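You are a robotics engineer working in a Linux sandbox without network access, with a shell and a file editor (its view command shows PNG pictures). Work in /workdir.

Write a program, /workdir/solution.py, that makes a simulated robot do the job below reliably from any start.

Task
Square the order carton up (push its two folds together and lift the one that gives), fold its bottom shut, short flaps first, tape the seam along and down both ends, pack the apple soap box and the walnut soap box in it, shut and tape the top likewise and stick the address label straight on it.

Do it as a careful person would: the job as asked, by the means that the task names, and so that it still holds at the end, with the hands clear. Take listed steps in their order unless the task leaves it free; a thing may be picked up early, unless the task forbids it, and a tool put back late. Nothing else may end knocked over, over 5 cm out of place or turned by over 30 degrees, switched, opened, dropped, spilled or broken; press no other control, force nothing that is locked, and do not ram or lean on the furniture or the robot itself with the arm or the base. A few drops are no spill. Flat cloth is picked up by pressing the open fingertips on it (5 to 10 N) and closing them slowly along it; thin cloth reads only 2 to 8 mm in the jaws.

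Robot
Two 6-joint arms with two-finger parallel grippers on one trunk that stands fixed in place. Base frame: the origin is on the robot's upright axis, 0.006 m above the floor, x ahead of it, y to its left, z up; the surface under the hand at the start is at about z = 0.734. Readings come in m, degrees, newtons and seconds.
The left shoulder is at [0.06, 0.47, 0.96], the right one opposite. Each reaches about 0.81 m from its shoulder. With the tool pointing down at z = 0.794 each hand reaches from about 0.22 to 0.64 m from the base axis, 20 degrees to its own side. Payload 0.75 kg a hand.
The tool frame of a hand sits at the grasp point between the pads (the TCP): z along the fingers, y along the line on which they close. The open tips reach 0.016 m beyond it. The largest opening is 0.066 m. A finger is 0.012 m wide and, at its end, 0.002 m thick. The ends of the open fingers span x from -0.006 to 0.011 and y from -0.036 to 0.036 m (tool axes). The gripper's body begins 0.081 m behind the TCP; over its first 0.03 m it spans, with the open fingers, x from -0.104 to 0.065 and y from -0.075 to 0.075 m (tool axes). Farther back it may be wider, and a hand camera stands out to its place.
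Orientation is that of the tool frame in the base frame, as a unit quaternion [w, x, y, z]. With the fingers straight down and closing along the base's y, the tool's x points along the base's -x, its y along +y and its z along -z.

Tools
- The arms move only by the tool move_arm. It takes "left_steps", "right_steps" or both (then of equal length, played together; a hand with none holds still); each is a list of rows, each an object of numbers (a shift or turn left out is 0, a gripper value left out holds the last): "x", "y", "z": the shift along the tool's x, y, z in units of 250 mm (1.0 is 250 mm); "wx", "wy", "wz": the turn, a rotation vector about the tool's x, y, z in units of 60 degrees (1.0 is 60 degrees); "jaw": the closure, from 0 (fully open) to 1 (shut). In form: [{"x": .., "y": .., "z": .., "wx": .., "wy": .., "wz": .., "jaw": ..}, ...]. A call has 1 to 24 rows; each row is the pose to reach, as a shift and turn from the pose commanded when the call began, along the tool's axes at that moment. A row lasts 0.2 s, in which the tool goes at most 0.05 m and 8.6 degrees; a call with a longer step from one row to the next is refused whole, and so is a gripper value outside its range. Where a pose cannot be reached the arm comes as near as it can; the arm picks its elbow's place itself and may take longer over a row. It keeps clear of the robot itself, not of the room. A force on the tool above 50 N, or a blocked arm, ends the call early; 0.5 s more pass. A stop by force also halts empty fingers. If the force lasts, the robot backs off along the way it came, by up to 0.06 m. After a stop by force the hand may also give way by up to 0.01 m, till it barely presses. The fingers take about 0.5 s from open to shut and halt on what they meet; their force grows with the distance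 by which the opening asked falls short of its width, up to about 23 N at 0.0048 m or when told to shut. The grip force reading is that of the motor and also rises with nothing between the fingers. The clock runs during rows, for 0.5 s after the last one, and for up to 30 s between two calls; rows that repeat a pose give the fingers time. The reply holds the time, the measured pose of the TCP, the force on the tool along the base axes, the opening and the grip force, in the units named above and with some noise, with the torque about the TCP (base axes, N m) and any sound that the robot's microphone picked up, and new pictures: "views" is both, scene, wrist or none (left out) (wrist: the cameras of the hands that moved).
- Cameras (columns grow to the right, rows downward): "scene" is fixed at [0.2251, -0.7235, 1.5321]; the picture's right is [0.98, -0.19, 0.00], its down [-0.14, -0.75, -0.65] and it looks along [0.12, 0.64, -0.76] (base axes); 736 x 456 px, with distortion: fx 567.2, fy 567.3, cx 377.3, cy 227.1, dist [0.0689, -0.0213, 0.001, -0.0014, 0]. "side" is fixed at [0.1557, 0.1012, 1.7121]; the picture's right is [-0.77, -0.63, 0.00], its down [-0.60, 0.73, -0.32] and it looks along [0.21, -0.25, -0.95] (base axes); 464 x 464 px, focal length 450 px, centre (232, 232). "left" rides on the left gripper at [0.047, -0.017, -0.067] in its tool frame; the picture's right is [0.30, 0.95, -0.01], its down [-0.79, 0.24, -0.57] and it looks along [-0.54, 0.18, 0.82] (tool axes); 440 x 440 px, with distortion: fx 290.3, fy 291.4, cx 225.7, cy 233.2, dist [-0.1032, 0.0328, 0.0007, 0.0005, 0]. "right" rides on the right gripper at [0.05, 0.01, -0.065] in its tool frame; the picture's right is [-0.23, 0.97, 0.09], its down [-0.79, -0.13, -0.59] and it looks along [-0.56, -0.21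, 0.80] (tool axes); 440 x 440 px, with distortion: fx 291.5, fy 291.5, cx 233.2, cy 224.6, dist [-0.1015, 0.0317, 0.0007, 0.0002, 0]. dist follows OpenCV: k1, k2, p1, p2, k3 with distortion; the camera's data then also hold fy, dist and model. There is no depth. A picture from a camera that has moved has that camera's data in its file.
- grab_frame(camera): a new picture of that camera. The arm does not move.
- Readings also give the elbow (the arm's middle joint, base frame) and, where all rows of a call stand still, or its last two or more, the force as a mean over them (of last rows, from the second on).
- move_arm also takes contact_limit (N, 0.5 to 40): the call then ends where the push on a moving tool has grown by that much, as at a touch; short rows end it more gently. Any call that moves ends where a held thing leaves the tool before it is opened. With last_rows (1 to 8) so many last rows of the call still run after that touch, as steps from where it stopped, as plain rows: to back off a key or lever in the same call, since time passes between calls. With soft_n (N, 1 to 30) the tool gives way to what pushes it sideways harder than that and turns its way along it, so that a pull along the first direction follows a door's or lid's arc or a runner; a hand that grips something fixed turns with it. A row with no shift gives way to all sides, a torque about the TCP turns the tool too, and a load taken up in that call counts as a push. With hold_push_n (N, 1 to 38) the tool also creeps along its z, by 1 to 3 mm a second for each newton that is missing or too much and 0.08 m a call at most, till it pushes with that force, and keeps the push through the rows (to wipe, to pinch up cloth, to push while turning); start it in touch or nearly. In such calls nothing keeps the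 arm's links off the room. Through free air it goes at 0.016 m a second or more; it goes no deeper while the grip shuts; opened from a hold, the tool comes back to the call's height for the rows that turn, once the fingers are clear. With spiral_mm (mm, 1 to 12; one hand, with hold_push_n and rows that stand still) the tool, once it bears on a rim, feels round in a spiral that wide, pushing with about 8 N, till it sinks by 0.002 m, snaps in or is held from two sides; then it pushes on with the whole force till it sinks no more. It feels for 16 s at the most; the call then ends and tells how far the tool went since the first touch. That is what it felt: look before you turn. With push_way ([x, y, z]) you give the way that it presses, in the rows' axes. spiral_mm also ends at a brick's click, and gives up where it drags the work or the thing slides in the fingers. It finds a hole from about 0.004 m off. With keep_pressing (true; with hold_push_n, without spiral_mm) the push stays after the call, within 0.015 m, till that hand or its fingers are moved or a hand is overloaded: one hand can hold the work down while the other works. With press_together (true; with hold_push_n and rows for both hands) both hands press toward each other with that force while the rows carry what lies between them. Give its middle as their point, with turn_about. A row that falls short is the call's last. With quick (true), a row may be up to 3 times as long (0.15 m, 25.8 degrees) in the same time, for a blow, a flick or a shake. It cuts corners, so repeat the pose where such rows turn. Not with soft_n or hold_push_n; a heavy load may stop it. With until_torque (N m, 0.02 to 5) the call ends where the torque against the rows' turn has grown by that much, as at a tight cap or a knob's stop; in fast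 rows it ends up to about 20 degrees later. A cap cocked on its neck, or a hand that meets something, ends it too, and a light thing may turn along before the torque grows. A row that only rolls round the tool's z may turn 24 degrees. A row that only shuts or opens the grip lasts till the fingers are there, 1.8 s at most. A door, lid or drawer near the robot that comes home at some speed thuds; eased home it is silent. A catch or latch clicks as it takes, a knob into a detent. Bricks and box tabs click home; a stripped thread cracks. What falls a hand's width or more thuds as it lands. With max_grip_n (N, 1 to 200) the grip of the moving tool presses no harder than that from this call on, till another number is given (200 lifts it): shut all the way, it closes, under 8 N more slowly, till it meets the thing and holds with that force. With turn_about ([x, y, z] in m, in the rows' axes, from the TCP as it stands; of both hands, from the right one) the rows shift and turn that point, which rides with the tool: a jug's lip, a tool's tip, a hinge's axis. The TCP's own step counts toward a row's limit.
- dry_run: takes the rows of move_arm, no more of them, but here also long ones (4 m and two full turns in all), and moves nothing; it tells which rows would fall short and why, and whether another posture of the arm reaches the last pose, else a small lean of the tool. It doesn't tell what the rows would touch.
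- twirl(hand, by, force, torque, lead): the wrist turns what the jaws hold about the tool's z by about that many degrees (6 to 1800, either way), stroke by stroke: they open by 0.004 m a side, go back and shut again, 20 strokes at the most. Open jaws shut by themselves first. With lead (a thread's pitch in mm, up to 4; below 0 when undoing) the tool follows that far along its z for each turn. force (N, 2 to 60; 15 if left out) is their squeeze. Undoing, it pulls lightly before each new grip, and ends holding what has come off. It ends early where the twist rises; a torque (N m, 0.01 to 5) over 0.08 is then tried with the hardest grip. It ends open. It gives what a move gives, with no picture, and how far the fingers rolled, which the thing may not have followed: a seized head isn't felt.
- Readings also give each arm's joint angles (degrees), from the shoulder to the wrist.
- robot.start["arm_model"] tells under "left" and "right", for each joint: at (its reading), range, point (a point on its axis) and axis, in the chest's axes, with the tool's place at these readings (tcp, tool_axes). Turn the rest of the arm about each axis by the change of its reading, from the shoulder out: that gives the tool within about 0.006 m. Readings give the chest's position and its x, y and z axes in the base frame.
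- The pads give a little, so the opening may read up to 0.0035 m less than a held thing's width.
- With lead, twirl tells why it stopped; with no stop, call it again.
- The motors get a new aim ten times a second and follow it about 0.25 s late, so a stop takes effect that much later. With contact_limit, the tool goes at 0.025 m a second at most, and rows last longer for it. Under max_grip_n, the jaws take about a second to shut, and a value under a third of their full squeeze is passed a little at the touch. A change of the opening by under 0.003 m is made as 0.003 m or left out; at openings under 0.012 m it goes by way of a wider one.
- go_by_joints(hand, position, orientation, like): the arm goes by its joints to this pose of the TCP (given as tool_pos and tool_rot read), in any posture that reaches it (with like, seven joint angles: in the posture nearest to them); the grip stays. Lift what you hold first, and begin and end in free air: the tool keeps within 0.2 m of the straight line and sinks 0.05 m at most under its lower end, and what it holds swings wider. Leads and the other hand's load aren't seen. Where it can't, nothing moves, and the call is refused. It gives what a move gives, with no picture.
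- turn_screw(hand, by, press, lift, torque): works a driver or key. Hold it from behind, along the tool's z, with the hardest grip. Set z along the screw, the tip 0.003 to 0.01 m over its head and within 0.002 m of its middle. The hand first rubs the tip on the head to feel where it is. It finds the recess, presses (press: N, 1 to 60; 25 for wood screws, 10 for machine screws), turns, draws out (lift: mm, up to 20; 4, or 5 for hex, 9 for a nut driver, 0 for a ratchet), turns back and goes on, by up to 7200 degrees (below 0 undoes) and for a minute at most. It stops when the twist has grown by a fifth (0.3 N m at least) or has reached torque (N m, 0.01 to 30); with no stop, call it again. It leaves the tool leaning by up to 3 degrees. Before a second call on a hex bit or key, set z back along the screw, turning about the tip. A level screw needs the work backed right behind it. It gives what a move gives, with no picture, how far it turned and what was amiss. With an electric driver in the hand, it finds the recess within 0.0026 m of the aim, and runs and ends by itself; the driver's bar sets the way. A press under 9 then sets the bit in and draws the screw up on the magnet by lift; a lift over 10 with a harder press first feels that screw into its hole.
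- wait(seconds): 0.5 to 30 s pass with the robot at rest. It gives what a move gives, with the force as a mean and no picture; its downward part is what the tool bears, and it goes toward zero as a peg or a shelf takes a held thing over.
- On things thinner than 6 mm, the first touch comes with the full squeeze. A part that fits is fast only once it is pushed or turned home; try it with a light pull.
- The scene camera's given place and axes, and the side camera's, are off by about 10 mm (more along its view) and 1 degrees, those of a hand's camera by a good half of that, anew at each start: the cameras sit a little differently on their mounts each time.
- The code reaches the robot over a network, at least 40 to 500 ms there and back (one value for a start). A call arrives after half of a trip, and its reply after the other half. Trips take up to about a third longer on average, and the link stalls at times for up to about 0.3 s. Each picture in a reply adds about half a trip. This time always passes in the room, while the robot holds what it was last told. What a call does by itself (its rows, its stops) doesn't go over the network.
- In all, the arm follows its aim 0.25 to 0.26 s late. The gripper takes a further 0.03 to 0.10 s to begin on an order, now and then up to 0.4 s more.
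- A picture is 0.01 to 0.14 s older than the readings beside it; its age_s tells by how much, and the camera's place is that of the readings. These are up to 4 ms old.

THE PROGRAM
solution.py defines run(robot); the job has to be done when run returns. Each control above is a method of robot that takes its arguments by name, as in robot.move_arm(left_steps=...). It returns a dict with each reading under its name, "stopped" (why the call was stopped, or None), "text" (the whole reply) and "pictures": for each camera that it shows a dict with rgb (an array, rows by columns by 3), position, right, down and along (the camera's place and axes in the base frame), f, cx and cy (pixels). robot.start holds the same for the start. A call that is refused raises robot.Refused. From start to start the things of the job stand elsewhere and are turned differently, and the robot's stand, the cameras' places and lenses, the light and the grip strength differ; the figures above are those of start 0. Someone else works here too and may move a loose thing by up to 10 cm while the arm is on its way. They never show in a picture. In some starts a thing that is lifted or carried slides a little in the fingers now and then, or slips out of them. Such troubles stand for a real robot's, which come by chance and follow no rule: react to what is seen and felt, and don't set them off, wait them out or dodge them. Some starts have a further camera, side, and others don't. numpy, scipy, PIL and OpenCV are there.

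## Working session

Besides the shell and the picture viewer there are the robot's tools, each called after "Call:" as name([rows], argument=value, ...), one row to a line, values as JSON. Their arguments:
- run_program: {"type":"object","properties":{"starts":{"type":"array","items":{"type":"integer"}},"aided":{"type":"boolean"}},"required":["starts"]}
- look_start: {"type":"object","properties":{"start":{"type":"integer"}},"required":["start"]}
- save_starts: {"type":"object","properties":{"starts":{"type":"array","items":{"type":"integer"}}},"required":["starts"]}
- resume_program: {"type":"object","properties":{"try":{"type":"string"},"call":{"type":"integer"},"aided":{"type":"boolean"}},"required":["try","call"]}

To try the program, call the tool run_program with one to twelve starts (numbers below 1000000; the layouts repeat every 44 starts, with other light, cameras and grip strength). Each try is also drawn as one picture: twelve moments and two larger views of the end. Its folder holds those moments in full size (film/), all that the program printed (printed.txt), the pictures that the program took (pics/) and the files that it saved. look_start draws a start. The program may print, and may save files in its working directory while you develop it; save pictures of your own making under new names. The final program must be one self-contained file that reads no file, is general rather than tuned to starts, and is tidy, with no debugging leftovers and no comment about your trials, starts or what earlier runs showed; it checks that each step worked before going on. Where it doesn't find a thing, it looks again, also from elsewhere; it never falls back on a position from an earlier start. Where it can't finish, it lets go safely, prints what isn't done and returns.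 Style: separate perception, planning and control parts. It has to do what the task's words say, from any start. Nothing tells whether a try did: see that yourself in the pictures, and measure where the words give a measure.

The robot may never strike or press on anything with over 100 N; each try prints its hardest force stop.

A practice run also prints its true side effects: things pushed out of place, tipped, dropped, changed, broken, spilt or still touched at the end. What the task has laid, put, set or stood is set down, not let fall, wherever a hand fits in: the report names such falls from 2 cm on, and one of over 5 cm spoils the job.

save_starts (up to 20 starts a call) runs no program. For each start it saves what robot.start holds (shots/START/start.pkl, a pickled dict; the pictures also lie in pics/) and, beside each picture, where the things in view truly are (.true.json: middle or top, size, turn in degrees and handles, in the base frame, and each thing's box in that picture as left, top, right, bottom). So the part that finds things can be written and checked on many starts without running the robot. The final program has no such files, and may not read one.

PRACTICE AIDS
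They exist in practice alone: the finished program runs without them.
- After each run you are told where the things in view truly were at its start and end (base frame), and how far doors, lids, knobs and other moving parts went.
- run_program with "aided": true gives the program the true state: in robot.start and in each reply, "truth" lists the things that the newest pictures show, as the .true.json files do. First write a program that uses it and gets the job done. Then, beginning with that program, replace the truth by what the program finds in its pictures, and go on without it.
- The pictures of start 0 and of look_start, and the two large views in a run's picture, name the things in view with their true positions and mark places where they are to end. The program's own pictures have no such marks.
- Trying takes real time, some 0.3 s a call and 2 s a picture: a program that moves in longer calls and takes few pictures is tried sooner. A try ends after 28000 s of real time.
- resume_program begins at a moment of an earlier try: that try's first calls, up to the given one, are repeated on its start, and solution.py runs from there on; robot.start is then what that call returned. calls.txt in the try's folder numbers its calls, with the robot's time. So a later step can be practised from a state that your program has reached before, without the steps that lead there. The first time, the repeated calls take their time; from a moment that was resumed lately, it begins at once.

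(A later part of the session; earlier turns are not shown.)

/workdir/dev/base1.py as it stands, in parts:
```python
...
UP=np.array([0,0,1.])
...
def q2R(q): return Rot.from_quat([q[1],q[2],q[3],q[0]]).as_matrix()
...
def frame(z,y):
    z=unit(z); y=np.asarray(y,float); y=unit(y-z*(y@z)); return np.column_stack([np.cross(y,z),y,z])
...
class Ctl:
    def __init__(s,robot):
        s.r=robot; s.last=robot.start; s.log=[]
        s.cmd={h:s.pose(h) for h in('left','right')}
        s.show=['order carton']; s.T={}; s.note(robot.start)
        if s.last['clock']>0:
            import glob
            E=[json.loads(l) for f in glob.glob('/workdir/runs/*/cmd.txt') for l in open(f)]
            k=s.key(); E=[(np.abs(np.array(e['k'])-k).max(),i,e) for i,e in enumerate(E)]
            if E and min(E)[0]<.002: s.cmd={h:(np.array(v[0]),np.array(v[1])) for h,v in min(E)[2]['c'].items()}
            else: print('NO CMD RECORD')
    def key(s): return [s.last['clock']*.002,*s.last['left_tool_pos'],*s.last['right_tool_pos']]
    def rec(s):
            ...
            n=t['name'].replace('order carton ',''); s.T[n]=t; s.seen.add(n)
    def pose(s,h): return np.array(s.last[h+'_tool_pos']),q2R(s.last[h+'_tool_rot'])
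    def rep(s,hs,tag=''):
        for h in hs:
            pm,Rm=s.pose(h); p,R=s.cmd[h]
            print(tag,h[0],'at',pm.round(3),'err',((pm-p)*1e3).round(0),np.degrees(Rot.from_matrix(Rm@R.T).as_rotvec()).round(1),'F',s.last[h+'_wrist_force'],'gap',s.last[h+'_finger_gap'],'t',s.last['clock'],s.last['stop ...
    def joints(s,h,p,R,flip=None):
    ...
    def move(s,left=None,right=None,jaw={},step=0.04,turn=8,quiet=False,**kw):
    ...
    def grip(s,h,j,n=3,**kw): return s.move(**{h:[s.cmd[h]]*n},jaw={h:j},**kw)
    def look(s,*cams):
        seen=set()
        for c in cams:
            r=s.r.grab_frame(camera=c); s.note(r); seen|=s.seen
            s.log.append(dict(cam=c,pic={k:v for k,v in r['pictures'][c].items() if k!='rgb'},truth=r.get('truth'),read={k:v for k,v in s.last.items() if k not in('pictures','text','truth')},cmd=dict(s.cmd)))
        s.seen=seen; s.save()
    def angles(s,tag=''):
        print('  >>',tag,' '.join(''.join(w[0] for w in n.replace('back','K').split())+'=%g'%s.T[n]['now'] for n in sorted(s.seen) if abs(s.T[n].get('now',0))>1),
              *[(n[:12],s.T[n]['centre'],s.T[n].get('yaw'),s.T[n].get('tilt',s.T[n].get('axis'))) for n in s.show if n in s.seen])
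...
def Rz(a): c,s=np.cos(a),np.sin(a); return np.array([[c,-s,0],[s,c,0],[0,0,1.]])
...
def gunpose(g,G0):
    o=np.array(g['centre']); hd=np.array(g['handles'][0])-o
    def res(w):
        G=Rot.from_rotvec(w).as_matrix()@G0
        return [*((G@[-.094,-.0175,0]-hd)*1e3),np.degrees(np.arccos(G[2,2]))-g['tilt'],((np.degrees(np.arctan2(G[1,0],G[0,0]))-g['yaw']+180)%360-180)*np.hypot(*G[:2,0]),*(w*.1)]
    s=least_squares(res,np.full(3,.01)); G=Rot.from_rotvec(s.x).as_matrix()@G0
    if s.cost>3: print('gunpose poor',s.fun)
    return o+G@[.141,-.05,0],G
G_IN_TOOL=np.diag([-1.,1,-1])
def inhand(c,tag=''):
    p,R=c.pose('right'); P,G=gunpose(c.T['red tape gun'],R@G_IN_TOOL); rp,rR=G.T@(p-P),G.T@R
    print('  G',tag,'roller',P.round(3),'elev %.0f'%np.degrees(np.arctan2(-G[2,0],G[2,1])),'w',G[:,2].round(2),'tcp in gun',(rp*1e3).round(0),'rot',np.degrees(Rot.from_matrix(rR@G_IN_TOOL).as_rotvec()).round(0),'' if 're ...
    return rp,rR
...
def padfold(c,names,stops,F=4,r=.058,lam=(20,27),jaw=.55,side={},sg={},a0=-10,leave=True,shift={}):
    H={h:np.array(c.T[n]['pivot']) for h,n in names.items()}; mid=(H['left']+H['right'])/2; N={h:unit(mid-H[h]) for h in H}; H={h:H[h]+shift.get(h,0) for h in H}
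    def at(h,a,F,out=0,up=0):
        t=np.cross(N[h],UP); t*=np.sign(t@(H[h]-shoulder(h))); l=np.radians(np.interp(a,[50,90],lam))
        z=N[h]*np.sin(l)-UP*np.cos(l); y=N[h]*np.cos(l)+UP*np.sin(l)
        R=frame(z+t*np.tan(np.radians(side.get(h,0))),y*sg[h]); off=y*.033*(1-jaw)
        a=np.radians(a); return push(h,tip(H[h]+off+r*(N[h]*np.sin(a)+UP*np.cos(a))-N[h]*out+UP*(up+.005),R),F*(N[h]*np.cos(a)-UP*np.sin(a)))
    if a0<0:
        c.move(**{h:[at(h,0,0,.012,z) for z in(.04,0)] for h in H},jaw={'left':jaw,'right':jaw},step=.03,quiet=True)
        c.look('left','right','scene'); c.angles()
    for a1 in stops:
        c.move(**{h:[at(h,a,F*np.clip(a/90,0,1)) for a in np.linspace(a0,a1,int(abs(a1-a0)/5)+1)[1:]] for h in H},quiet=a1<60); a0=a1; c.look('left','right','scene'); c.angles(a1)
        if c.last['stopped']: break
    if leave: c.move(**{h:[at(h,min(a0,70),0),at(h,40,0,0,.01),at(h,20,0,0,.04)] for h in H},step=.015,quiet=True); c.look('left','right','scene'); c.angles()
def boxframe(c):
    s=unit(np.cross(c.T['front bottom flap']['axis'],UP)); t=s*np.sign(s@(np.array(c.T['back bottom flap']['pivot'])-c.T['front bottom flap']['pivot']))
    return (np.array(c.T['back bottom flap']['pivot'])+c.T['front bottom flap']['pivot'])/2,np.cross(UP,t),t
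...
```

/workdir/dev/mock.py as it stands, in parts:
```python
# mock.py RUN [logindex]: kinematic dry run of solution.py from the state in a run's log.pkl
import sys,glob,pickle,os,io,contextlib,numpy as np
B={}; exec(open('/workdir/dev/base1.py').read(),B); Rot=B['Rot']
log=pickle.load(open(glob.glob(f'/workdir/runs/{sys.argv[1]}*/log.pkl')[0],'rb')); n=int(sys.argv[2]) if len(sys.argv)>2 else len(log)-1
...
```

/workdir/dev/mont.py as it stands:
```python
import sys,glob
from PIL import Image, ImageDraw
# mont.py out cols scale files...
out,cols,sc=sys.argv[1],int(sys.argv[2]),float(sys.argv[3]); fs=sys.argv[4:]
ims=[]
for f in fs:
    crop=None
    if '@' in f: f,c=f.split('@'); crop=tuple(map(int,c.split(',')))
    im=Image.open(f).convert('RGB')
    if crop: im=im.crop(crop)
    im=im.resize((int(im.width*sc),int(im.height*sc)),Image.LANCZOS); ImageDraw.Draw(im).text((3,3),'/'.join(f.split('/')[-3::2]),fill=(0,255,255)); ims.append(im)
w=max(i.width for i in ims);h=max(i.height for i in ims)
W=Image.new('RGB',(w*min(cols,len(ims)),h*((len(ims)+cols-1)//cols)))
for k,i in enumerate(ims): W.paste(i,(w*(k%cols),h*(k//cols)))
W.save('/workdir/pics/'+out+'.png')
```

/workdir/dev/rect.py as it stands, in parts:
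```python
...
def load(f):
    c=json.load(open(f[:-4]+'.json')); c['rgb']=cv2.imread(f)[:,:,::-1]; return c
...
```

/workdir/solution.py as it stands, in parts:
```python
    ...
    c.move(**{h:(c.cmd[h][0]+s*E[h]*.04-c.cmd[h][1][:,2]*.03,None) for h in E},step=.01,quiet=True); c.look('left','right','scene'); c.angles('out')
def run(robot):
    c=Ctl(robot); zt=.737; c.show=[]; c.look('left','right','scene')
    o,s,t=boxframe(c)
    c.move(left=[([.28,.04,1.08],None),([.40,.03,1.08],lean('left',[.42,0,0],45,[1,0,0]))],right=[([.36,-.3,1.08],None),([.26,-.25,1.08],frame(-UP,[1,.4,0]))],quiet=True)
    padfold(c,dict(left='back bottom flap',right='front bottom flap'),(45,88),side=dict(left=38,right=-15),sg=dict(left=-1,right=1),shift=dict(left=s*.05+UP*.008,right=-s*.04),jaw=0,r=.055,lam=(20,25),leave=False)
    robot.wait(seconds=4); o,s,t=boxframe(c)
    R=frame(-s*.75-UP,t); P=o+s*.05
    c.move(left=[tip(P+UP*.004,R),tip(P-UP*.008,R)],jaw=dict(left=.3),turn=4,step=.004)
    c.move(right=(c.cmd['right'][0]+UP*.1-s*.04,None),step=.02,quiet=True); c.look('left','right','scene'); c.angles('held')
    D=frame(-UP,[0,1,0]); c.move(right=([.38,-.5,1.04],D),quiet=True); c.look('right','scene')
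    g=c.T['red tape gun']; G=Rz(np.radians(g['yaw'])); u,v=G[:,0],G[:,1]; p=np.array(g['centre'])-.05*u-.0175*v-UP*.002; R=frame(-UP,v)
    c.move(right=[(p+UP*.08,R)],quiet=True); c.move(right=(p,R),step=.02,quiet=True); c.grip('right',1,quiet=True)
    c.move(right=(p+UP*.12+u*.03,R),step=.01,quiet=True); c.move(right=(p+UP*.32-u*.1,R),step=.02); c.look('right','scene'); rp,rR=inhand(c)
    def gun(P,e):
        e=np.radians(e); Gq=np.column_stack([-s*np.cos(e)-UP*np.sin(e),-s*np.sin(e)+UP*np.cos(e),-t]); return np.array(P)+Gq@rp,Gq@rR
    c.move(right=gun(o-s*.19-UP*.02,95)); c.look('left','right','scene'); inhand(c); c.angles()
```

View /workdir/pics/m.png

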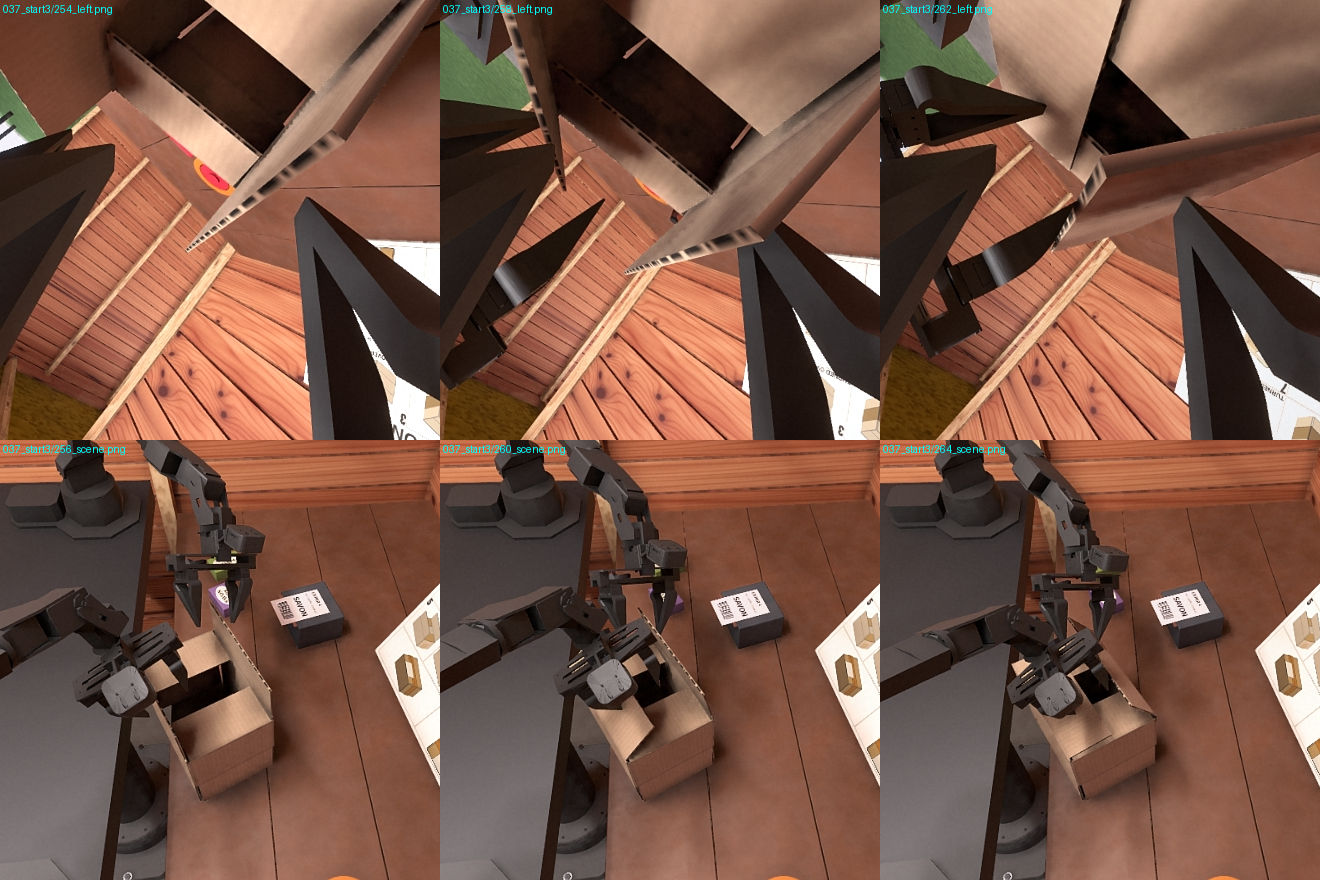

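```bash
cd /workdir && python3 - <<'E'
import pickle,numpy as np
exec(open('dev/base1.py').read())
for run,ids in(('037',(2,5,8,11)),('036',(17,20,23,26,29))):
  L=pickle.load(open(f'/workdir/runs/{run}_start3/log.pkl','rb')); T={}
  for i,l in enumerate(L):
    T.update({t['name'].replace('order carton ',''):t for t in l['truth']})
    if i in ids:
        class c: pass
        c.T=T; o,s,t=boxframe(c); out=[]
        for h in('left','right'):
            p,R=np.array(l['read'][h+'_tool_pos']),q2R(l['read'][h+'_tool_rot']); g=l['read'][h+'_finger_gap']/2
            for e in(1,-1): d=p+R@[0,e*g,.0135]-o; out.append((np.array([d@s,d@t,d[2]])*1e3).round(0))
        print(i,o,np.degrees(np.arctan2(s[1],s[0])).round(),T['back bottom flap']['now'],T['front bottom flap']['now'],*out,l['read']['left_wrist_force'],l['read']['right_wrist_force'])
E
```

```text
2 [ 0.3315 -0.132   0.915 ] 116.0 0.8 -1.4 [72.  4. 89.] [72.  4. 89.] [-92.  -1.  95.] [-92.  -1.  95.] [5.7, -11.3, 2.2] [1.2, 0.3, -4.6]
5 [ 0.3315 -0.132   0.915 ] 116.0 0.8 -1.4 [50. 90. 64.] [50. 28. 86.] [-41. -28.  83.] [-41. -90.  60.] [1.5, -0.8, 2.0] [-0.1, 0.3, 2.5]
8 [ 0.326  -0.1355  0.915 ] 119.0 10.0 47.9 [48. 71. 47.] [50.  8. 69.] [-40.  24.  62.] [-38. -38.  40.] [8.1, -0.5, 10.5] [-4.8, -3.8, 8.1]
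11 [ 0.331  -0.1325  0.915 ] 119.0 32.6 90.4 [45. 59. 34.] [47. -0. 60.] [-40.  34.  36.] [-37. -25.   9.] [3.3, 12.6, 28.0] [-4.8, -1.8, 21.2]
17 [ 0.3315 -0.132   0.915 ] 116.0 0.8 -1.4 [30. 88. 50.] [30. 58. 64.] [ 28. -60.  69.] [ 28. -90.  56.] [0.4, -0.4, 2.6] [-0.3, 1.1, 3.4]
20 [ 0.334  -0.1295  0.915 ] 117.0 5.0 13.2 [29. 75. 36.] [29. 45. 49.] [ 30. -33.  61.] [ 30. -64.  47.] [10.5, -5.4, 3.1] [-7.1, -8.9, 6.4]
23 [ 0.329 -0.132  0.915] 117.0 7.5 51.0 [28. 73. 33.] [27. 43. 47.] [ 30. -11.  47.] [ 31. -41.  33.] [8.5, 0.1, 10.9] [-5.3, -4.9, 6.6]
26 [ 0.3285 -0.1335  0.915 ] 116.0 11.6 78.9 [29. 71. 31.] [28. 42. 48.] [32. -3. 32.] [ 32. -32.  16.] [5.2, 7.6, 16.8] [-4.5, -2.0, 9.2]
29 [ 0.335  -0.1315  0.915 ] 116.0 7.3 90.3 [29. 74. 28.] [28. 47. 48.] [35. -5. 28.] [ 35. -31.   8.] [0.8, 17.3, 22.0] [-5.6, -4.1, 20.5]
```

```bash
cd /workdir
sed -i 's/at(h,a,F\*np.clip(a\/90,0,1)) for a in np.linspace(a0,a1,int(abs(a1-a0)\/5)+1)\[1:\]\] for h in H},quiet=a1<60)/at(h,a,F*np.clip((a+5)\/15,0,1)) for a in np.linspace(a0,a1,int(abs(a1-a0)\/3)+1)[1:]] for h in H},quiet=a1<60)/' dev/base1.py
python3 - <<'E'
s=open('dev/base1.py').read(); t=open('solution.py').read()
t=t[t.index('def run(robot)'):].replace("(45,88),","(25,50,85),F=5,").replace("UP*.008,right=-s*.04","UP*.014,right=-s*.04+UP*.003")
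t=t.replace("    D=frame(-UP,[0,1,0]); c.move(right=([.38","    if min(c.T[n+' bottom flap']['now'] for n in('front','back'))<80: return\n    D=frame(-UP,[0,1,0]); c.move(right=([.38")
open('solution.py','w').write(s+t)
E
python3 dev/mock.py 036 14 2>&1| tail -8 | cut -c1-200
```

```text
mock ok
```

Call:
resume_program(try="036_start3", call=201, aided=true)

```text
start 3: the program crashed; ended at 294 s after 29 calls; force stops 0; side effects: order box back bottom is still touched; order box front bottom is still touched; picture: runs/038_start3/film.png
truly, at the start (base frame, m): order carton middle [0.403, -0.085, 0.739], turned -82.0 degrees; apple soap box middle [0.366, 0.352, 0.752], turned -157.0 degrees; order carton inside top [0.359, -0.091, 0.816], turned -82.0 degrees; walnut soap box middle [0.364, 0.217, 0.752], turned 119.0 degrees; address label middle [0.533, 0.14, 0.813], turned -75.0 degrees; order carton left bottom flap middle [0.314, -0.062, 0.746], turned to 0.0 degrees (shut 90.0, open 0.0); order carton left wall middle [0.398, -0.05, 0.746], turned to 2.0 degrees (shut 90.0, open 0.0); order carton front bottom flap middle [0.316, -0.098, 0.739], turned to 0.0 degrees (shut 90.0, open 0.0); order carton left top flap middle [0.482, -0.038, 0.746], turned to 0.0 degrees (shut 90.0, open 0.0); order carton front top flap middle [0.491, -0.072, 0.739], turned to 0.0 degrees (shut 90.0, open 0.0); order carton back bottom flap middle [0.337, -0.246, 0.748], turned to 0.0 degrees (shut 90.0, open 0.0); order carton back wall middle [0.425, -0.233, 0.748], turned to 178.0 degrees (shut 90.0, open 0.0); label feeder middle [0.558, 0.146, 0.775], turned -75.0 degrees; order carton right bottom flap middle [0.346, -0.28, 0.742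], turned to -0.0 degrees (shut 90.0, open 0.0); order carton right wall middle [0.43, -0.268, 0.742], turned to 2.0 degrees (shut 90.0, open 0.0); order carton back top flap middle [0.513, -0.22, 0.748], turned to 0.0 degrees (shut 90.0, open 0.0)
truly, at the end (base frame, m): order carton middle [0.284, -0.17, 0.865], turned -58.0 degrees; apple soap box middle [0.366, 0.352, 0.752], turned -157.0 degrees; order carton inside top [0.35, -0.129, 0.908], turned -58.0 degrees; walnut soap box middle [0.364, 0.233, 0.752], turned 117.0 degrees; address label middle [0.533, 0.14, 0.813], turned -75.0 degrees; order carton left bottom flap middle [0.311, -0.07, 0.908], turned to 91.9 degrees (shut 90.0, open 0.0); order carton front bottom flap middle [0.317, -0.149, 0.917], turned to 87.4 degrees (shut 90.0, open 0.0); order carton back bottom flap middle [0.386, -0.114, 0.914], turned to 90.3 degrees (shut 90.0, open 0.0); order carton left wall middle [0.292, -0.037, 0.863], turned to 87.6 degrees (shut 90.0, open 0.0); order carton back wall middle [0.418, -0.094, 0.863], turned to 92.4 degrees (shut 90.0, open 0.0); order carton right bottom flap middle [0.392, -0.193, 0.911], turned to 90.3 degrees (shut 90.0, open 0.0); order carton left top flap middle [0.292, -0.038, 0.778], turned to -0.0 degrees (shut 90.0, open 0.0); order carton back top flap middle [0.409, -0.101, 0.775], turned to 14.5 degrees (shut 90.0, open 0.0); order carton right wall middle [0.41, -0.227, 0.865], turned to 87.6 degrees (shut 90.0, open 0.0); order carton front top flap middle [0.283, -0.172, 0.776], turned to -0.9 degrees (shut 90.0, open 0.0); order carton right top flap middle [0.409, -0.228, 0.78], turned to 0.3 degrees (shut 90.0, open 0.0)
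truly, parts that move: order carton left bottom flap turns from 90 (shut) to 0 (open) degrees: 0 at the start, 0 to 92.1 on the way, 91.9 at the end; order carton left wall turns from 90 (shut) to 0 (open) degrees: 2 at the start, 2 to 89.9 on the way, 87.6 at the end; order carton front bottom flap turns from 90 (shut) to 0 (open) degrees: 0 at the start, -1.4 to 90.1 on the way, 87.4 at the end; order carton left top flap turns from 90 (shut) to 0 (open) degrees: 0 at the start, 0 to 0 on the way, -0 at the end; order carton front top flap turns from 90 (shut) to 0 (open) degrees: 0 at the start, -7.9 to 2.5 on the way, -0.9 at the end; order carton back bottom flap turns from 90 (shut) to 0 (open) degrees: 0 at the start, 0 to 90.3 on the way, 90.3 at the end; order carton back wall turns from 90 (shut) to 0 (open) degrees: 178 at the start, 90.1 to 178 on the way, 92.4 at the end; order carton right bottom flap turns from 90 (shut) to 0 (open) degrees: -0 at the start, -0 to 90.3 on the way, 90.3 at the end
  >>  Kw=90.1 fbf=-1.4 lbf=92.1 lw=89.9 rbf=88.3 rw=89.9
  >> 25 Kbf=13.3 Kw=92.6 fbf=25.8 lbf=92 lw=87.4 rbf=88.3 rw=87.4
  >> 50 Kbf=37.5 Ktf=-1.7 Kw=92.6 fbf=54.5 ftf=2.4 lbf=92 lw=87.4 rbf=88.4 rw=87.4
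 l at [ 0.323 -0.072  0.969] err [24.  7. 23.] [-1.8 -2.2  1.8] F [4.1, 6.5, 19.2] gap 0.0654 t 281.6  
 r at [ 0.349 -0.164  0.953] err [2. 1. 9.] [ 1.1 -0.7 -0.3] F [-4.8, -2.9, 17.0] gap 0.0611 t 281.6  
  >> 85 Kbf=57.4 Ktf=13.8 Kw=92.6 fbf=81.6 ftf=-7.4 lbf=92 lw=87.4 rbf=88.9 rw=87.4
 l at [ 0.324 -0.081  0.959] err [ 7. -5. 42.] [-3.6 -2.6 -0.4] F [-6.3, 13.4, 30.0] gap 0.0465 t 289.3  
  >> held Kbf=90.3 Ktf=14.5 Kw=92.4 fbf=87.4 lbf=92 lw=87.6 rbf=90.3 rw=87.6
Traceback (most recent call last):
  File "solution.py", line 196, in run
    g=c.T['red tape gun']; G=Rz(np.radians(g['yaw'])); u,v=G[:,0],G[:,1]; p=np.array(g['centre'])-.05*u-.0175*v-UP*.002; R=frame(-UP,v)
      ~~~^^^^^^^^^^^^^^^^
KeyError: 'red tape gun'
```

```bash
cd /workdir && R=runs/038_start3/pics; python3 dev/mont.py m 3 1.0 $(ls $R/*left.png | tail -2) $(ls $R/*right.png | tail -2) $(ls $R/*scene.png | tail -2 | sed 's/$/@80,0,520,440/'); tail -12 runs/038_start3/calls.txt | tr '\n' ';'
```

```text
219 281.7 s grab_frame;220 281.8 s grab_frame;221 281.9 s grab_frame;222 286.5 s wait;223 289.3 s move_arm;224 291.1 s move_arm;225 291.2 s grab_frame;226 291.3 s grab_frame;227 291.4 s grab_frame;228 294.0 s move_arm;229 294.1 s grab_frame;230 294.2 s grab_frame;
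```

View /workdir/pics/m.png

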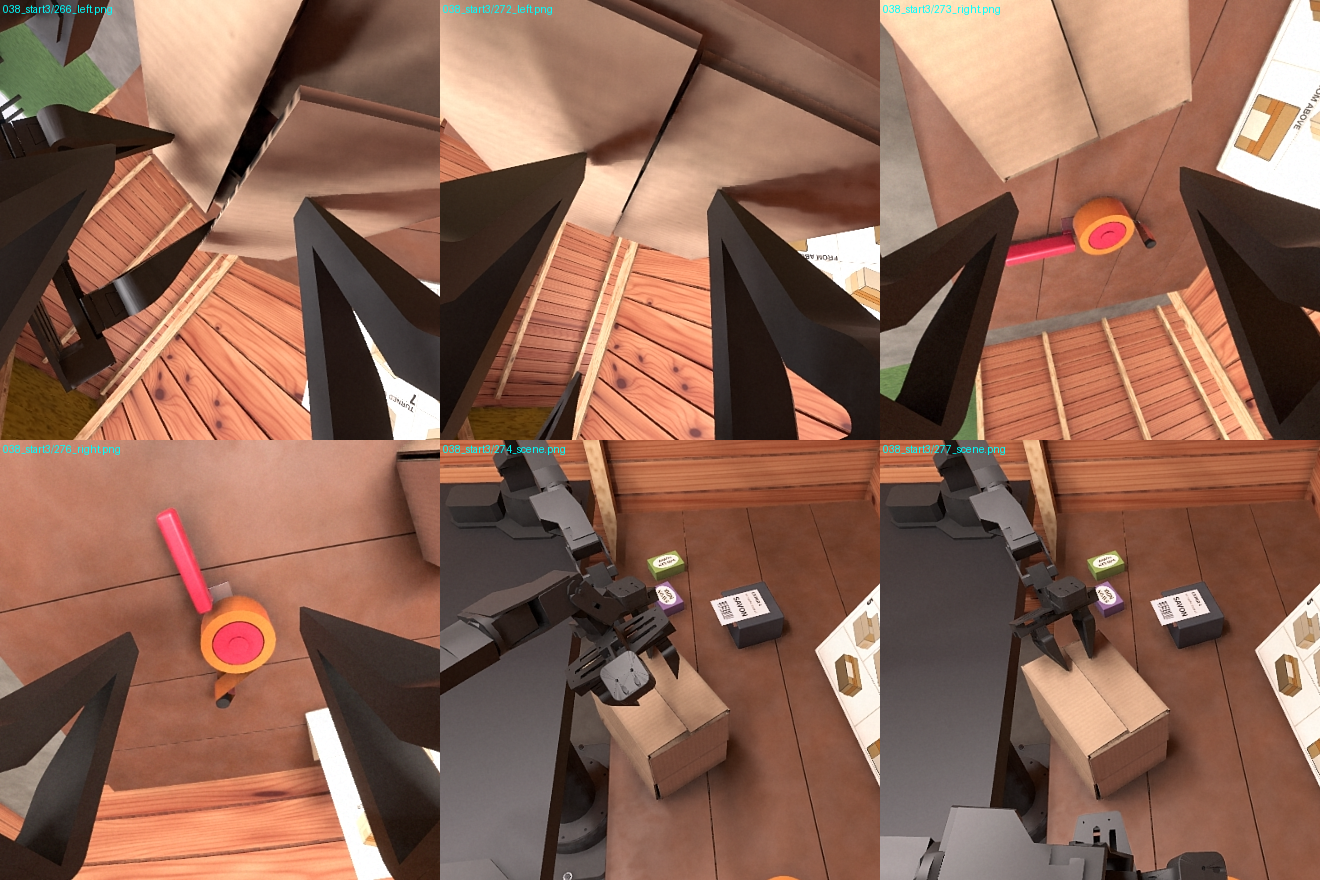

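```bash
cd /workdir && python3 - <<'E'
import pickle
L=pickle.load(open('/workdir/runs/038_start3/log.pkl','rb')); print(L[-1]['read']); print([t['name'] for t in L[-2]['truth']])
L=pickle.load(open('/workdir/runs/037_start3/log.pkl','rb')); print([t for l in L for t in l['truth'] if 'gun' in t['name']][0])
E
cat >> dev/base1.py <<'E'
def getgun(c):
    g=c.T['red tape gun']; G=Rz(np.radians(g['yaw'])); u,v=G[:,0],G[:,1]; p=np.array(g['centre'])-.05*u-.0175*v-UP*.002; R=frame(-UP,v)
    c.move(right=[(p+UP*.08,R)],jaw=dict(right=0),quiet=True); c.move(right=(p,R),step=.02,quiet=True); c.grip('right',1,quiet=True)
    c.move(right=(p+UP*.12+u*.03,R),step=.01,quiet=True); c.move(right=(p+UP*.32-u*.1,R),step=.02); c.look('right','scene'); return inhand(c)
def gunat(P,e,s,rp,rR):
    e=np.radians(e); Gq=np.column_stack([-s*np.cos(e)-UP*np.sin(e),-s*np.sin(e)+UP*np.cos(e),np.cross(UP,s)]); return np.array(P)+Gq@rp,Gq@rR
E
cat dev/base1.py - > solution.py <<'E'
def run(robot):
    c=Ctl(robot); zt=.737; c.show=['order carton']; c.look('left','right','scene')
    o,s,t=boxframe(c); c.T.setdefault('red tape gun',dict(centre=[.504,-.495,.766],yaw=11))
    rp,rR=getgun(c)
    def go(a,z,e,look=True,**k):
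        c.move(right=gunat(o+s*a+UP*z,e,s,rp,rR),**k)
        if look:
            c.look('left','right','scene'); r=inhand(c); c.angles(); P,G=gunpose(c.T['red tape gun'],c.pose('right')[1]@G_IN_TOOL); o1,s1,t1=boxframe(c); print('   roller in box',((P-o1)@np.array([s1,t1,UP]).T*1e3).round()); return r
    rp,rR=go(-.19,-.02,95); rp,rR=go(-.14,-.055,100,step=.01)
    go(-.115,-.055,100,step=.003); go(-.105,-.055,100,step=.003); go(-.105,-.02,100,step=.003); go(-.105,.005,100,step=.003)
E
python3 dev/mock.py 038 2>&1| tail -8 | cut -c1-200
```

```text
{'stopped': None, 'clock': 294.0, 'left_tool_pos': [0.3173, -0.0849, 0.9349], 'left_tool_rot': [0.294, 0.467, 0.817, -0.167], 'left_wrist_force': [1.1, -5.4, 14.0], 'left_ft_torque': [0.13, -0.07, -0.01], 'left_finger_gap': 0.045, 'left_gripper_force': 0.0, 'left_joint angles': [66.6, 30.2, 0.0, 79.3, -8.8, 31.6, 12.9], 'left_elbow': [0.1401, 0.2841, 1.189], 'right_tool_pos': [0.3791, -0.4979, 1.0348], 'right_tool_rot': [-0.006, 0.002, 1.0, 0.003], 'right_wrist_force': [-5.3, -0.2, -2.7], 'right_ft_torque': [0.06, -0.15, 0.0], 'right_finger_gap': 0.066, 'right_gripper_force': 0.1, 'right_joint angles': [-5.2, -6.6, 0.0, 102.4, 0.3, 85.0, -5.0], 'right_elbow': [0.085, -0.472, 1.265], "right joints allow a turn about the tool's z of": [180.0, -170.0], 'chest position': [-0.0002, -0.0001, 0.96], 'chest axes': [[1.0, 0.0, 0.0001], [0.0, 1.0, 0.0001], [-0.0001, -0.0001, 1.0]]}
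['order carton', 'apple soap box', 'order carton inside', 'walnut soap box', 'address label', 'order carton left bottom flap', 'order carton front bottom flap', 'order carton back bottom flap', 'order carton left wall', 'order carton back wall', 'order carton right bottom flap', 'order carton left top flap', 'order carton back top flap', 'order carton right wall', 'order carton front top flap', 'order carton right top flap']
{'name': 'red tape gun', 'centre': [0.504, -0.495, 0.766], 'size': [0.307, 0.125, 0.058], 'yaw': 11.0, 'tilt': 0, 'foot_top_z': [0.737, 0.795], 'handles': [[0.416, -0.53, 0.766]]}

mock ok
```

Call:
resume_program(try="038_start3", call=228, aided=true)

```text
start 3: the program ran to its end; ended at 324 s after 34 calls; force stops 0; side effects: order box back bottom is still touched; order box front bottom is still touched; order gun is still touched; picture: runs/039_start3/film.png
truly, at the start (base frame, m): order carton middle [0.403, -0.085, 0.739], turned -82.0 degrees; apple soap box middle [0.366, 0.352, 0.752], turned -157.0 degrees; order carton inside top [0.359, -0.091, 0.816], turned -82.0 degrees; walnut soap box middle [0.364, 0.217, 0.752], turned 119.0 degrees; address label middle [0.533, 0.14, 0.813], turned -75.0 degrees; order carton left bottom flap middle [0.314, -0.062, 0.746], turned to 0.0 degrees (shut 90.0, open 0.0); order carton left wall middle [0.398, -0.05, 0.746], turned to 2.0 degrees (shut 90.0, open 0.0); order carton front bottom flap middle [0.316, -0.098, 0.739], turned to 0.0 degrees (shut 90.0, open 0.0); order carton left top flap middle [0.482, -0.038, 0.746], turned to 0.0 degrees (shut 90.0, open 0.0); order carton front top flap middle [0.491, -0.072, 0.739], turned to 0.0 degrees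 (shut 90.0, open 0.0); order carton back bottom flap middle [0.337, -0.246, 0.748], turned to 0.0 degrees (shut 90.0, open 0.0); order carton back wall middle [0.425, -0.233, 0.748], turned to 178.0 degrees (shut 90.0, open 0.0); label feeder middle [0.558, 0.146, 0.775], turned -75.0 degrees; order carton right bottom flap middle [0.346, -0.28, 0.742], turned to -0.0 degrees (shut 90.0, open 0.0); order carton right wall middle [0.43, -0.268, 0.742], turned to 2.0 degrees (shut 90.0, open 0.0); order carton back top flap middle [0.513, -0.22, 0.748], turned to 0.0 degrees (shut 90.0, open 0.0)
truly, at the end (base frame, m): order carton middle [0.284, -0.17, 0.864], turned -58.0 degrees; apple soap box middle [0.366, 0.352, 0.752], turned -157.0 degrees; order carton inside top [0.35, -0.129, 0.908], turned -58.0 degrees; walnut soap box middle [0.364, 0.233, 0.752], turned 117.0 degrees; address label middle [0.533, 0.14, 0.813], turned -75.0 degrees; order carton left bottom flap middle [0.311, -0.07, 0.908], turned to 91.9 degrees (shut 90.0, open 0.0); order carton front bottom flap middle [0.317, -0.149, 0.916], turned to 87.3 degrees (shut 90.0, open 0.0); order carton back bottom flap middle [0.386, -0.113, 0.913], turned to 90.3 degrees (shut 90.0, open 0.0); red tape gun middle [0.448, -0.294, 1.025], turned 153.0 degrees; order carton left wall middle [0.292, -0.037, 0.863], turned to 87.6 degrees (shut 90.0, open 0.0); order carton back wall middle [0.418, -0.094, 0.862], turned to 92.4 degrees (shut 90.0, open 0.0); order carton right bottom flap middle [0.392, -0.193, 0.91], turned to 90.3 degrees (shut 90.0, open 0.0); order carton left top flap middle [0.291, -0.037, 0.778], turned to -0.0 degrees (shut 90.0, open 0.0); order carton back top flap middle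 [0.409, -0.099, 0.774], turned to 13.9 degrees (shut 90.0, open 0.0); order carton right wall middle [0.411, -0.226, 0.863], turned to 87.6 degrees (shut 90.0, open 0.0); order carton front top flap middle [0.283, -0.171, 0.775], turned to -0.9 degrees (shut 90.0, open 0.0)
truly, parts that move: order carton left bottom flap turns from 90 (shut) to 0 (open) degrees: 0 at the start, 0 to 92.1 on the way, 91.9 at the end; order carton left wall turns from 90 (shut) to 0 (open) degrees: 2 at the start, 2 to 89.9 on the way, 87.6 at the end; order carton front bottom flap turns from 90 (shut) to 0 (open) degrees: 0 at the start, -1.4 to 90.1 on the way, 87.3 at the end; order carton left top flap turns from 90 (shut) to 0 (open) degrees: 0 at the start, 0 to 0 on the way, -0 at the end; order carton front top flap turns from 90 (shut) to 0 (open) degrees: 0 at the start, -7.9 to 2.5 on the way, -0.9 at the end; order carton back bottom flap turns from 90 (shut) to 0 (open) degrees: 0 at the start, 0 to 90.3 on the way, 90.3 at the end; order carton back wall turns from 90 (shut) to 0 (open) degrees: 178 at the start, 90.1 to 178 on the way, 92.4 at the end; order carton right bottom flap turns from 90 (shut) to 0 (open) degrees: -0 at the start, -0 to 90.3 on the way, 90.3 at the end
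.  -0. -16.] [ 0.4  2.7 -0.1] F [1.2, 0.4, -7.9] gap 0.0217 t 305.3  
  G  roller [ 0.558 -0.523  1.069] elev 11 w [ 0.01 -0.03  1.  ] tcp in gun [-196.   30.   -4.] rot [-1.  2. -3.] 
 r at [ 0.481 -0.329  1.071] err [  1.   1. -16.] [-0.5  2.3  0.5] F [6.8, 0.4, -8.3] gap 0.0217 t 310.5  
  G  roller [ 0.458 -0.301  0.885] elev 98 w [-0.84 -0.54 -0.03] tcp in gun [-188.   10.  -11.] rot [-0. -2. -1.] 
  >>  Kbf=90.3 Ktf=14.5 Kw=92.4 fbf=87.4 lbf=91.9 lw=87.6 rbf=90.3 rw=87.6 ('order carton', [0.285, -0.17, 0.865], -58.0, 91)
   roller in box [-201.    0.  -29.]
 r at [ 0.458 -0.282  1.035] err [ 1. -2. -7.] [-0.5  1.2 -0.2] F [-0.1, -0.2, -1.5] gap 0.0217 t 313.1  
  G  roller [ 0.422 -0.253  0.851] elev 100 w [-0.86 -0.51  0.04] tcp in gun [-190.   10.   -9.] rot [-2. -1. -1.] 
  >>  Kbf=90.3 Ktf=14.4 Kw=92.4 fbf=87.4 lbf=91.9 lw=87.6 rbf=90.3 rw=87.6 ('order carton', [0.285, -0.17, 0.865], -58.0, 91)
   roller in box [-141.   -5.  -63.]
 r at [ 0.447 -0.267  1.032] err [  4.  -7. -12.] [-2.2  1.  -0.9] F [4.5, 0.0, -3.1] gap 0.0217 t 315.8  
  G  roller [ 0.414 -0.242  0.845] elev 98 w [-0.87 -0.49  0.04] tcp in gun [-191.   10.   -8.] rot [-3. -1. -1.] 
  >>  Kbf=90.3 Ktf=14.4 Kw=92.4 fbf=87.4 lbf=91.9 lw=87.6 rbf=90.3 rw=87.6 ('order carton', [0.285, -0.17, 0.865], -58.0, 91)
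   roller in box [-127.   -5.  -69.]
 r at [ 0.444 -0.262  1.031] err [  7. -10. -13.] [-3.4  0.1 -1.3] F [7.3, -0.7, -6.6] gap 0.0217 t 317.5  
  G  roller [ 0.415 -0.24   0.842] elev 97 w [-0.87 -0.48  0.04] tcp in gun [-192.   10.   -7.] rot [-4. -1. -1.] 
  >>  Kbf=90.3 Ktf=13.9 Kw=92.4 fbf=87.3 lbf=91.9 lw=87.6 rbf=90.3 rw=87.6 ('order carton', [0.284, -0.17, 0.864], -58.0, 91)
   roller in box [-126.   -5.  -72.]
 r at [ 0.441 -0.262  1.055] err [  4. -10. -24.] [-5.2  0.7 -1.1] F [2.0, -3.2, -11.1] gap 0.0217 t 320.9  
  G  roller [ 0.411 -0.244  0.865] elev 96 w [-0.88 -0.47  0.06] tcp in gun [-193.   11.   -7.] rot [-4. -1. -1.] 
  >>  Kbf=90.3 Ktf=13.9 Kw=92.4 fbf=87.3 lbf=91.9 lw=87.6 rbf=90.3 rw=87.6 ('order carton', [0.284, -0.17, 0.864], -58.0, 91)
   roller in box [-127.  -10.  -49.]
 r at [ 0.441 -0.261  1.079] err [  4.  -9. -25.] [-5.7  0.4 -0.7] F [2.6, -2.8, -10.6] gap 0.0217 t 323.6  
  G  roller [ 0.41  -0.243  0.89 ] elev 95 w [-0.87 -0.49  0.06] tcp in gun [-193.   13.   -7.] rot [-4. -1. -1.] 
  >>  Kbf=90.3 Ktf=13.9 Kw=92.4 fbf=87.3 lbf=91.9 lw=87.6 rbf=90.3 rw=87.6 ('order carton', [0.284, -0.17, 0.864], -58.0, 91)
   roller in box [-126.  -10.  -24.]
```

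```bash
cd /workdir && R=runs/039_start3/pics; python3 dev/mont.py m 3 1.0 $(ls $R/*right.png | tail -2) $(ls $R/*left.png | tail -1) $(ls $R/*scene.png | tail -3 | sed 's/$/@120,16,560,456/'); tail -5 runs/039_start3/calls.txt | tr '\n' ';'
```

```text
258 321.2 s grab_frame;259 323.6 s move_arm;260 323.7 s grab_frame;261 323.9 s grab_frame;262 324.0 s grab_frame;
```

View /workdir/pics/m.png

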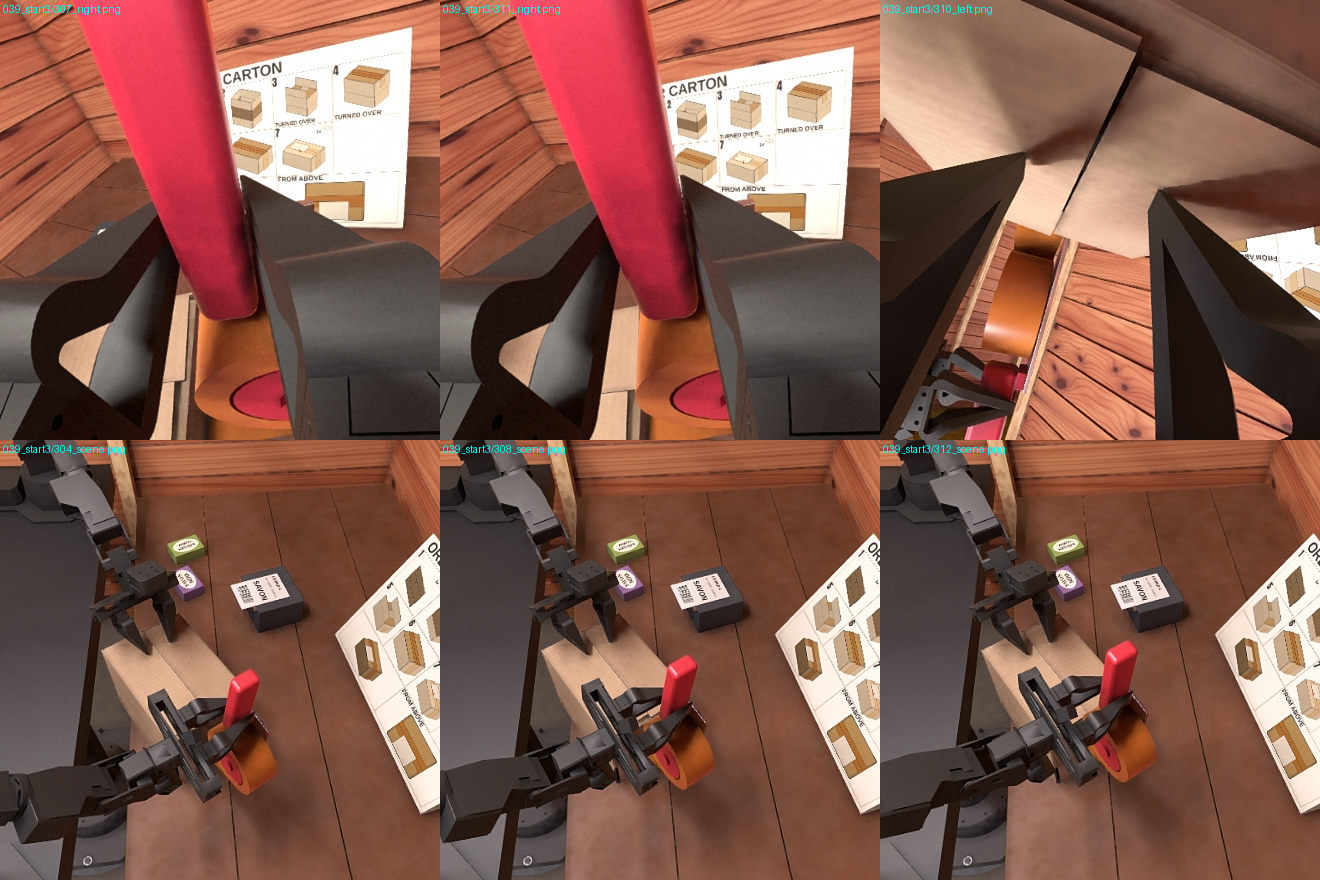

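```bash
cd /workdir
cat >> dev/base1.py <<'E'
def taper(c):
    o,s,t=boxframe(c); rp,rR=inhand(c)
    def go(a,z,e,look=True,y=0,**k):
        c.move(right=gunat(o+s*a+UP*z+t*y,e,s,rp,rR),**k)
        if look:
            c.look('left','right','scene'); r=inhand(c); c.angles(); P,G=gunpose(c.T['red tape gun'],c.pose('right')[1]@G_IN_TOOL); o1,s1,t1=boxframe(c); print('   roller in box',((P-o1)@np.array([s1,t1,UP]).T*1e3).round()); return r
    return go
E
cat dev/base1.py - > solution.py <<'E'
def run(robot):
    c=Ctl(robot); zt=.737; c.show=['order carton']; c.look('left','right','scene')
    go=taper(c)
    go(-.105,.03,100,step=.003,y=.005); go(-.085,.025,100,step=.002,y=.005); go(-.06,.008,100,step=.002,y=.005); go(-.02,.006,100,step=.003,y=.005)
E
python3 dev/mock.py 039 2>&1| tail -8 | cut -c1-200
```

```text
                                                                             ~~^^^^^^^^^^^^^^^^^^^^^^^^^^^^^^^^
  File "/workdir/solution.py", line 194, in go
    c.move(right=gunat(o+s*a+UP*z+t*y,e,s,rp,rR),**k)
    ~~~~~~^^^^^^^^^^^^^^^^^^^^^^^^^^^^^^^^^^^^^^^^^^^
  File "/workdir/solution.py", line 56, in move
    if (q<LIM[:,0]).any() or (q>LIM[:,1]).any(): raise RuntimeError(f'{h} joint limit at {k}/{N} {p} {np.degrees(q)}')
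                                                 ^^^^^^^^^^^^^^^^^^^^^^^^^^^^^^^^^^^^^^^^^^^^^^^^^^^^^^^^^^^^^^^^^^^^^
RuntimeError: right joint limit at 11/16 [ 0.4213 -0.2198  1.1137] [ 33.7558 -15.1588 135.0363 175.7558  29.3424  14.5545]
```

Call:
resume_program(try="039_start3", call=259, aided=true)

```text
start 3: the program crashed; ended at 330 s after 11 calls; force stops 0; side effects: order box back bottom is still touched; order box front bottom is still touched; order gun is still touched; picture: runs/040_start3/film.png
truly, at the start (base frame, m): order carton middle [0.403, -0.085, 0.739], turned -82.0 degrees; apple soap box middle [0.366, 0.352, 0.752], turned -157.0 degrees; order carton inside top [0.359, -0.091, 0.816], turned -82.0 degrees; walnut soap box middle [0.364, 0.217, 0.752], turned 119.0 degrees; address label middle [0.533, 0.14, 0.813], turned -75.0 degrees; order carton left bottom flap middle [0.314, -0.062, 0.746], turned to 0.0 degrees (shut 90.0, open 0.0); order carton left wall middle [0.398, -0.05, 0.746], turned to 2.0 degrees (shut 90.0, open 0.0); order carton front bottom flap middle [0.316, -0.098, 0.739], turned to 0.0 degrees (shut 90.0, open 0.0); order carton left top flap middle [0.482, -0.038, 0.746], turned to 0.0 degrees (shut 90.0, open 0.0); order carton front top flap middle [0.491, -0.072, 0.739], turned to 0.0 degrees (shut 90.0, open 0.0); order carton back bottom flap middle [0.337, -0.246, 0.748], turned to 0.0 degrees (shut 90.0, open 0.0); order carton back wall middle [0.425, -0.233, 0.748], turned to 178.0 degrees (shut 90.0, open 0.0); label feeder middle [0.558, 0.146, 0.775], turned -75.0 degrees; order carton right bottom flap middle [0.346, -0.28, 0.742], turned to -0.0 degrees (shut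 90.0, open 0.0); order carton right wall middle [0.43, -0.268, 0.742], turned to 2.0 degrees (shut 90.0, open 0.0); order carton back top flap middle [0.513, -0.22, 0.748], turned to 0.0 degrees (shut 90.0, open 0.0)
truly, at the end (base frame, m): order carton middle [0.284, -0.17, 0.864], turned -58.0 degrees; apple soap box middle [0.366, 0.352, 0.752], turned -157.0 degrees; order carton inside top [0.35, -0.129, 0.908], turned -58.0 degrees; walnut soap box middle [0.364, 0.233, 0.752], turned 117.0 degrees; address label middle [0.533, 0.14, 0.813], turned -75.0 degrees; order carton left bottom flap middle [0.311, -0.069, 0.908], turned to 91.9 degrees (shut 90.0, open 0.0); order carton front bottom flap middle [0.317, -0.149, 0.916], turned to 87.8 degrees (shut 90.0, open 0.0); order carton back bottom flap middle [0.386, -0.113, 0.913], turned to 90.3 degrees (shut 90.0, open 0.0); red tape gun middle [0.441, -0.263, 1.06], turned 129.0 degrees; order carton left wall middle [0.292, -0.037, 0.863], turned to 87.5 degrees (shut 90.0, open 0.0); order carton back wall middle [0.418, -0.093, 0.862], turned to 92.5 degrees (shut 90.0, open 0.0); order carton right bottom flap middle [0.392, -0.193, 0.91], turned to 90.3 degrees (shut 90.0, open 0.0); order carton left top flap middle [0.291, -0.037, 0.778], turned to -0.0 degrees (shut 90.0, open 0.0); order carton right wall middle [0.411, -0.226, 0.863], turned to 87.5 degrees (shut 90.0, open 0.0); order carton front top flap middle [0.283, -0.171, 0.775], turned to -0.9 degrees (shut 90.0, open 0.0); order carton right top flap middle [0.409, -0.227, 0.778], turned to 0.3 degrees (shut 90.0, open 0.0)
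truly, parts that move: order carton left bottom flap turns from 90 (shut) to 0 (open) degrees: 0 at the start, 0 to 91.9 on the way, 91.9 at the end; order carton left wall turns from 90 (shut) to 0 (open) degrees: 2 at the start, 2 to 87.6 on the way, 87.5 at the end; order carton front bottom flap turns from 90 (shut) to 0 (open) degrees: 0 at the start, 0 to 87.8 on the way, 87.8 at the end; order carton left top flap turns from 90 (shut) to 0 (open) degrees: 0 at the start, 0 to 0 on the way, -0 at the end; order carton front top flap turns from 90 (shut) to 0 (open) degrees: 0 at the start, -0.9 to 0 on the way, -0.9 at the end; order carton back bottom flap turns from 90 (shut) to 0 (open) degrees: 0 at the start, 0 to 90.3 on the way, 90.3 at the end; order carton back wall turns from 90 (shut) to 0 (open) degrees: 178 at the start, 92.4 to 178 on the way, 92.5 at the end; order carton right bottom flap turns from 90 (shut) to 0 (open) degrees: -0 at the start, -0 to 90.3 on the way, 90.3 at the end
  G  roller [ 0.41  -0.243  0.89 ] elev 95 w [-0.87 -0.49  0.06] tcp in gun [-193.   12.   -7.] rot [-4. -1. -1.] 
TEXT heard: rip, rip
 r at [ 0.447 -0.258  1.111] err [  5.  -6. -21.] [-3.5  1.  -1. ] F [2.8, -1.2, -7.0] gap 0.0217 t 326.8  [('heard', 'rip, rip')]
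  G  roller [ 0.411 -0.232  0.925] elev 98 w [-0.83 -0.55  0.04] tcp in gun [-191.   14.   -8.] rot [-1. -1. -0.] 
  >>  Kbf=90.3 Kw=92.4 fbf=87.3 lbf=91.9 lw=87.6 rbf=90.3 rw=87.6 ('order carton', [0.284, -0.17, 0.864], -58.0, 91)
   roller in box [-117.   -3.   11.]
 r at [ 0.434 -0.236  1.116] err [  3.  -1. -11.] [-0.2  1.7 -0.4] F [3.9, 0.5, -2.0] gap 0.0217 t 329.9  
  G  roller [ 0.398 -0.201  0.931] elev 101 w [-0.84 -0.54  0.02] tcp in gun [-191.   14.   -7.] rot [-3. -1. -1.] 
  >>  Kbf=90.3 Kw=92.5 fbf=87.8 lbf=91.9 lw=87.5 rbf=90.3 rw=87.5 ('order carton', [0.284, -0.17, 0.864], -58.0, 91)
   roller in box [-84.   2.  17.]
Traceback (most recent call last):
  File "solution.py", line 201, in run
    go(-.105,.03,100,step=.003,y=.005); go(-.085,.025,100,step=.002,y=.005); go(-.06,.008,100,step=.002,y=.005); go(-.02,.006,100,step=.003,y=.005)
                                                                             ~~^^^^^^^^^^^^^^^^^^^^^^^^^^^^^^^^
  File "solution.py", line 194, in go
    c.move(right=gunat(o+s*a+UP*z+t*y,e,s,rp,rR),**k)
    ~~~~~~^^^^^^^^^^^^^^^^^^^^^^^^^^^^^^^^^^^^^^^^^^^
  File "solution.py", line 56, in move
    if (q<LIM[:,0]).any() or (q>LIM[:,1]).any(): raise RuntimeError(f'{h} joint limit at {k}/{N} {p} {np.degrees(q)}')
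                                                 ^^^^^^^^^^^^^^^^^^^^^^^^^^^^^^^^^^^^^^^^^^^^^^^^^^^^^^^^^^^^^^^^^^^^^
RuntimeError: right joint limit at 10/16 [ 0.4221 -0.2209  1.1149] [ 33.485  -15.2784 134.8956 175.3242  29.108   15.02  ]
```

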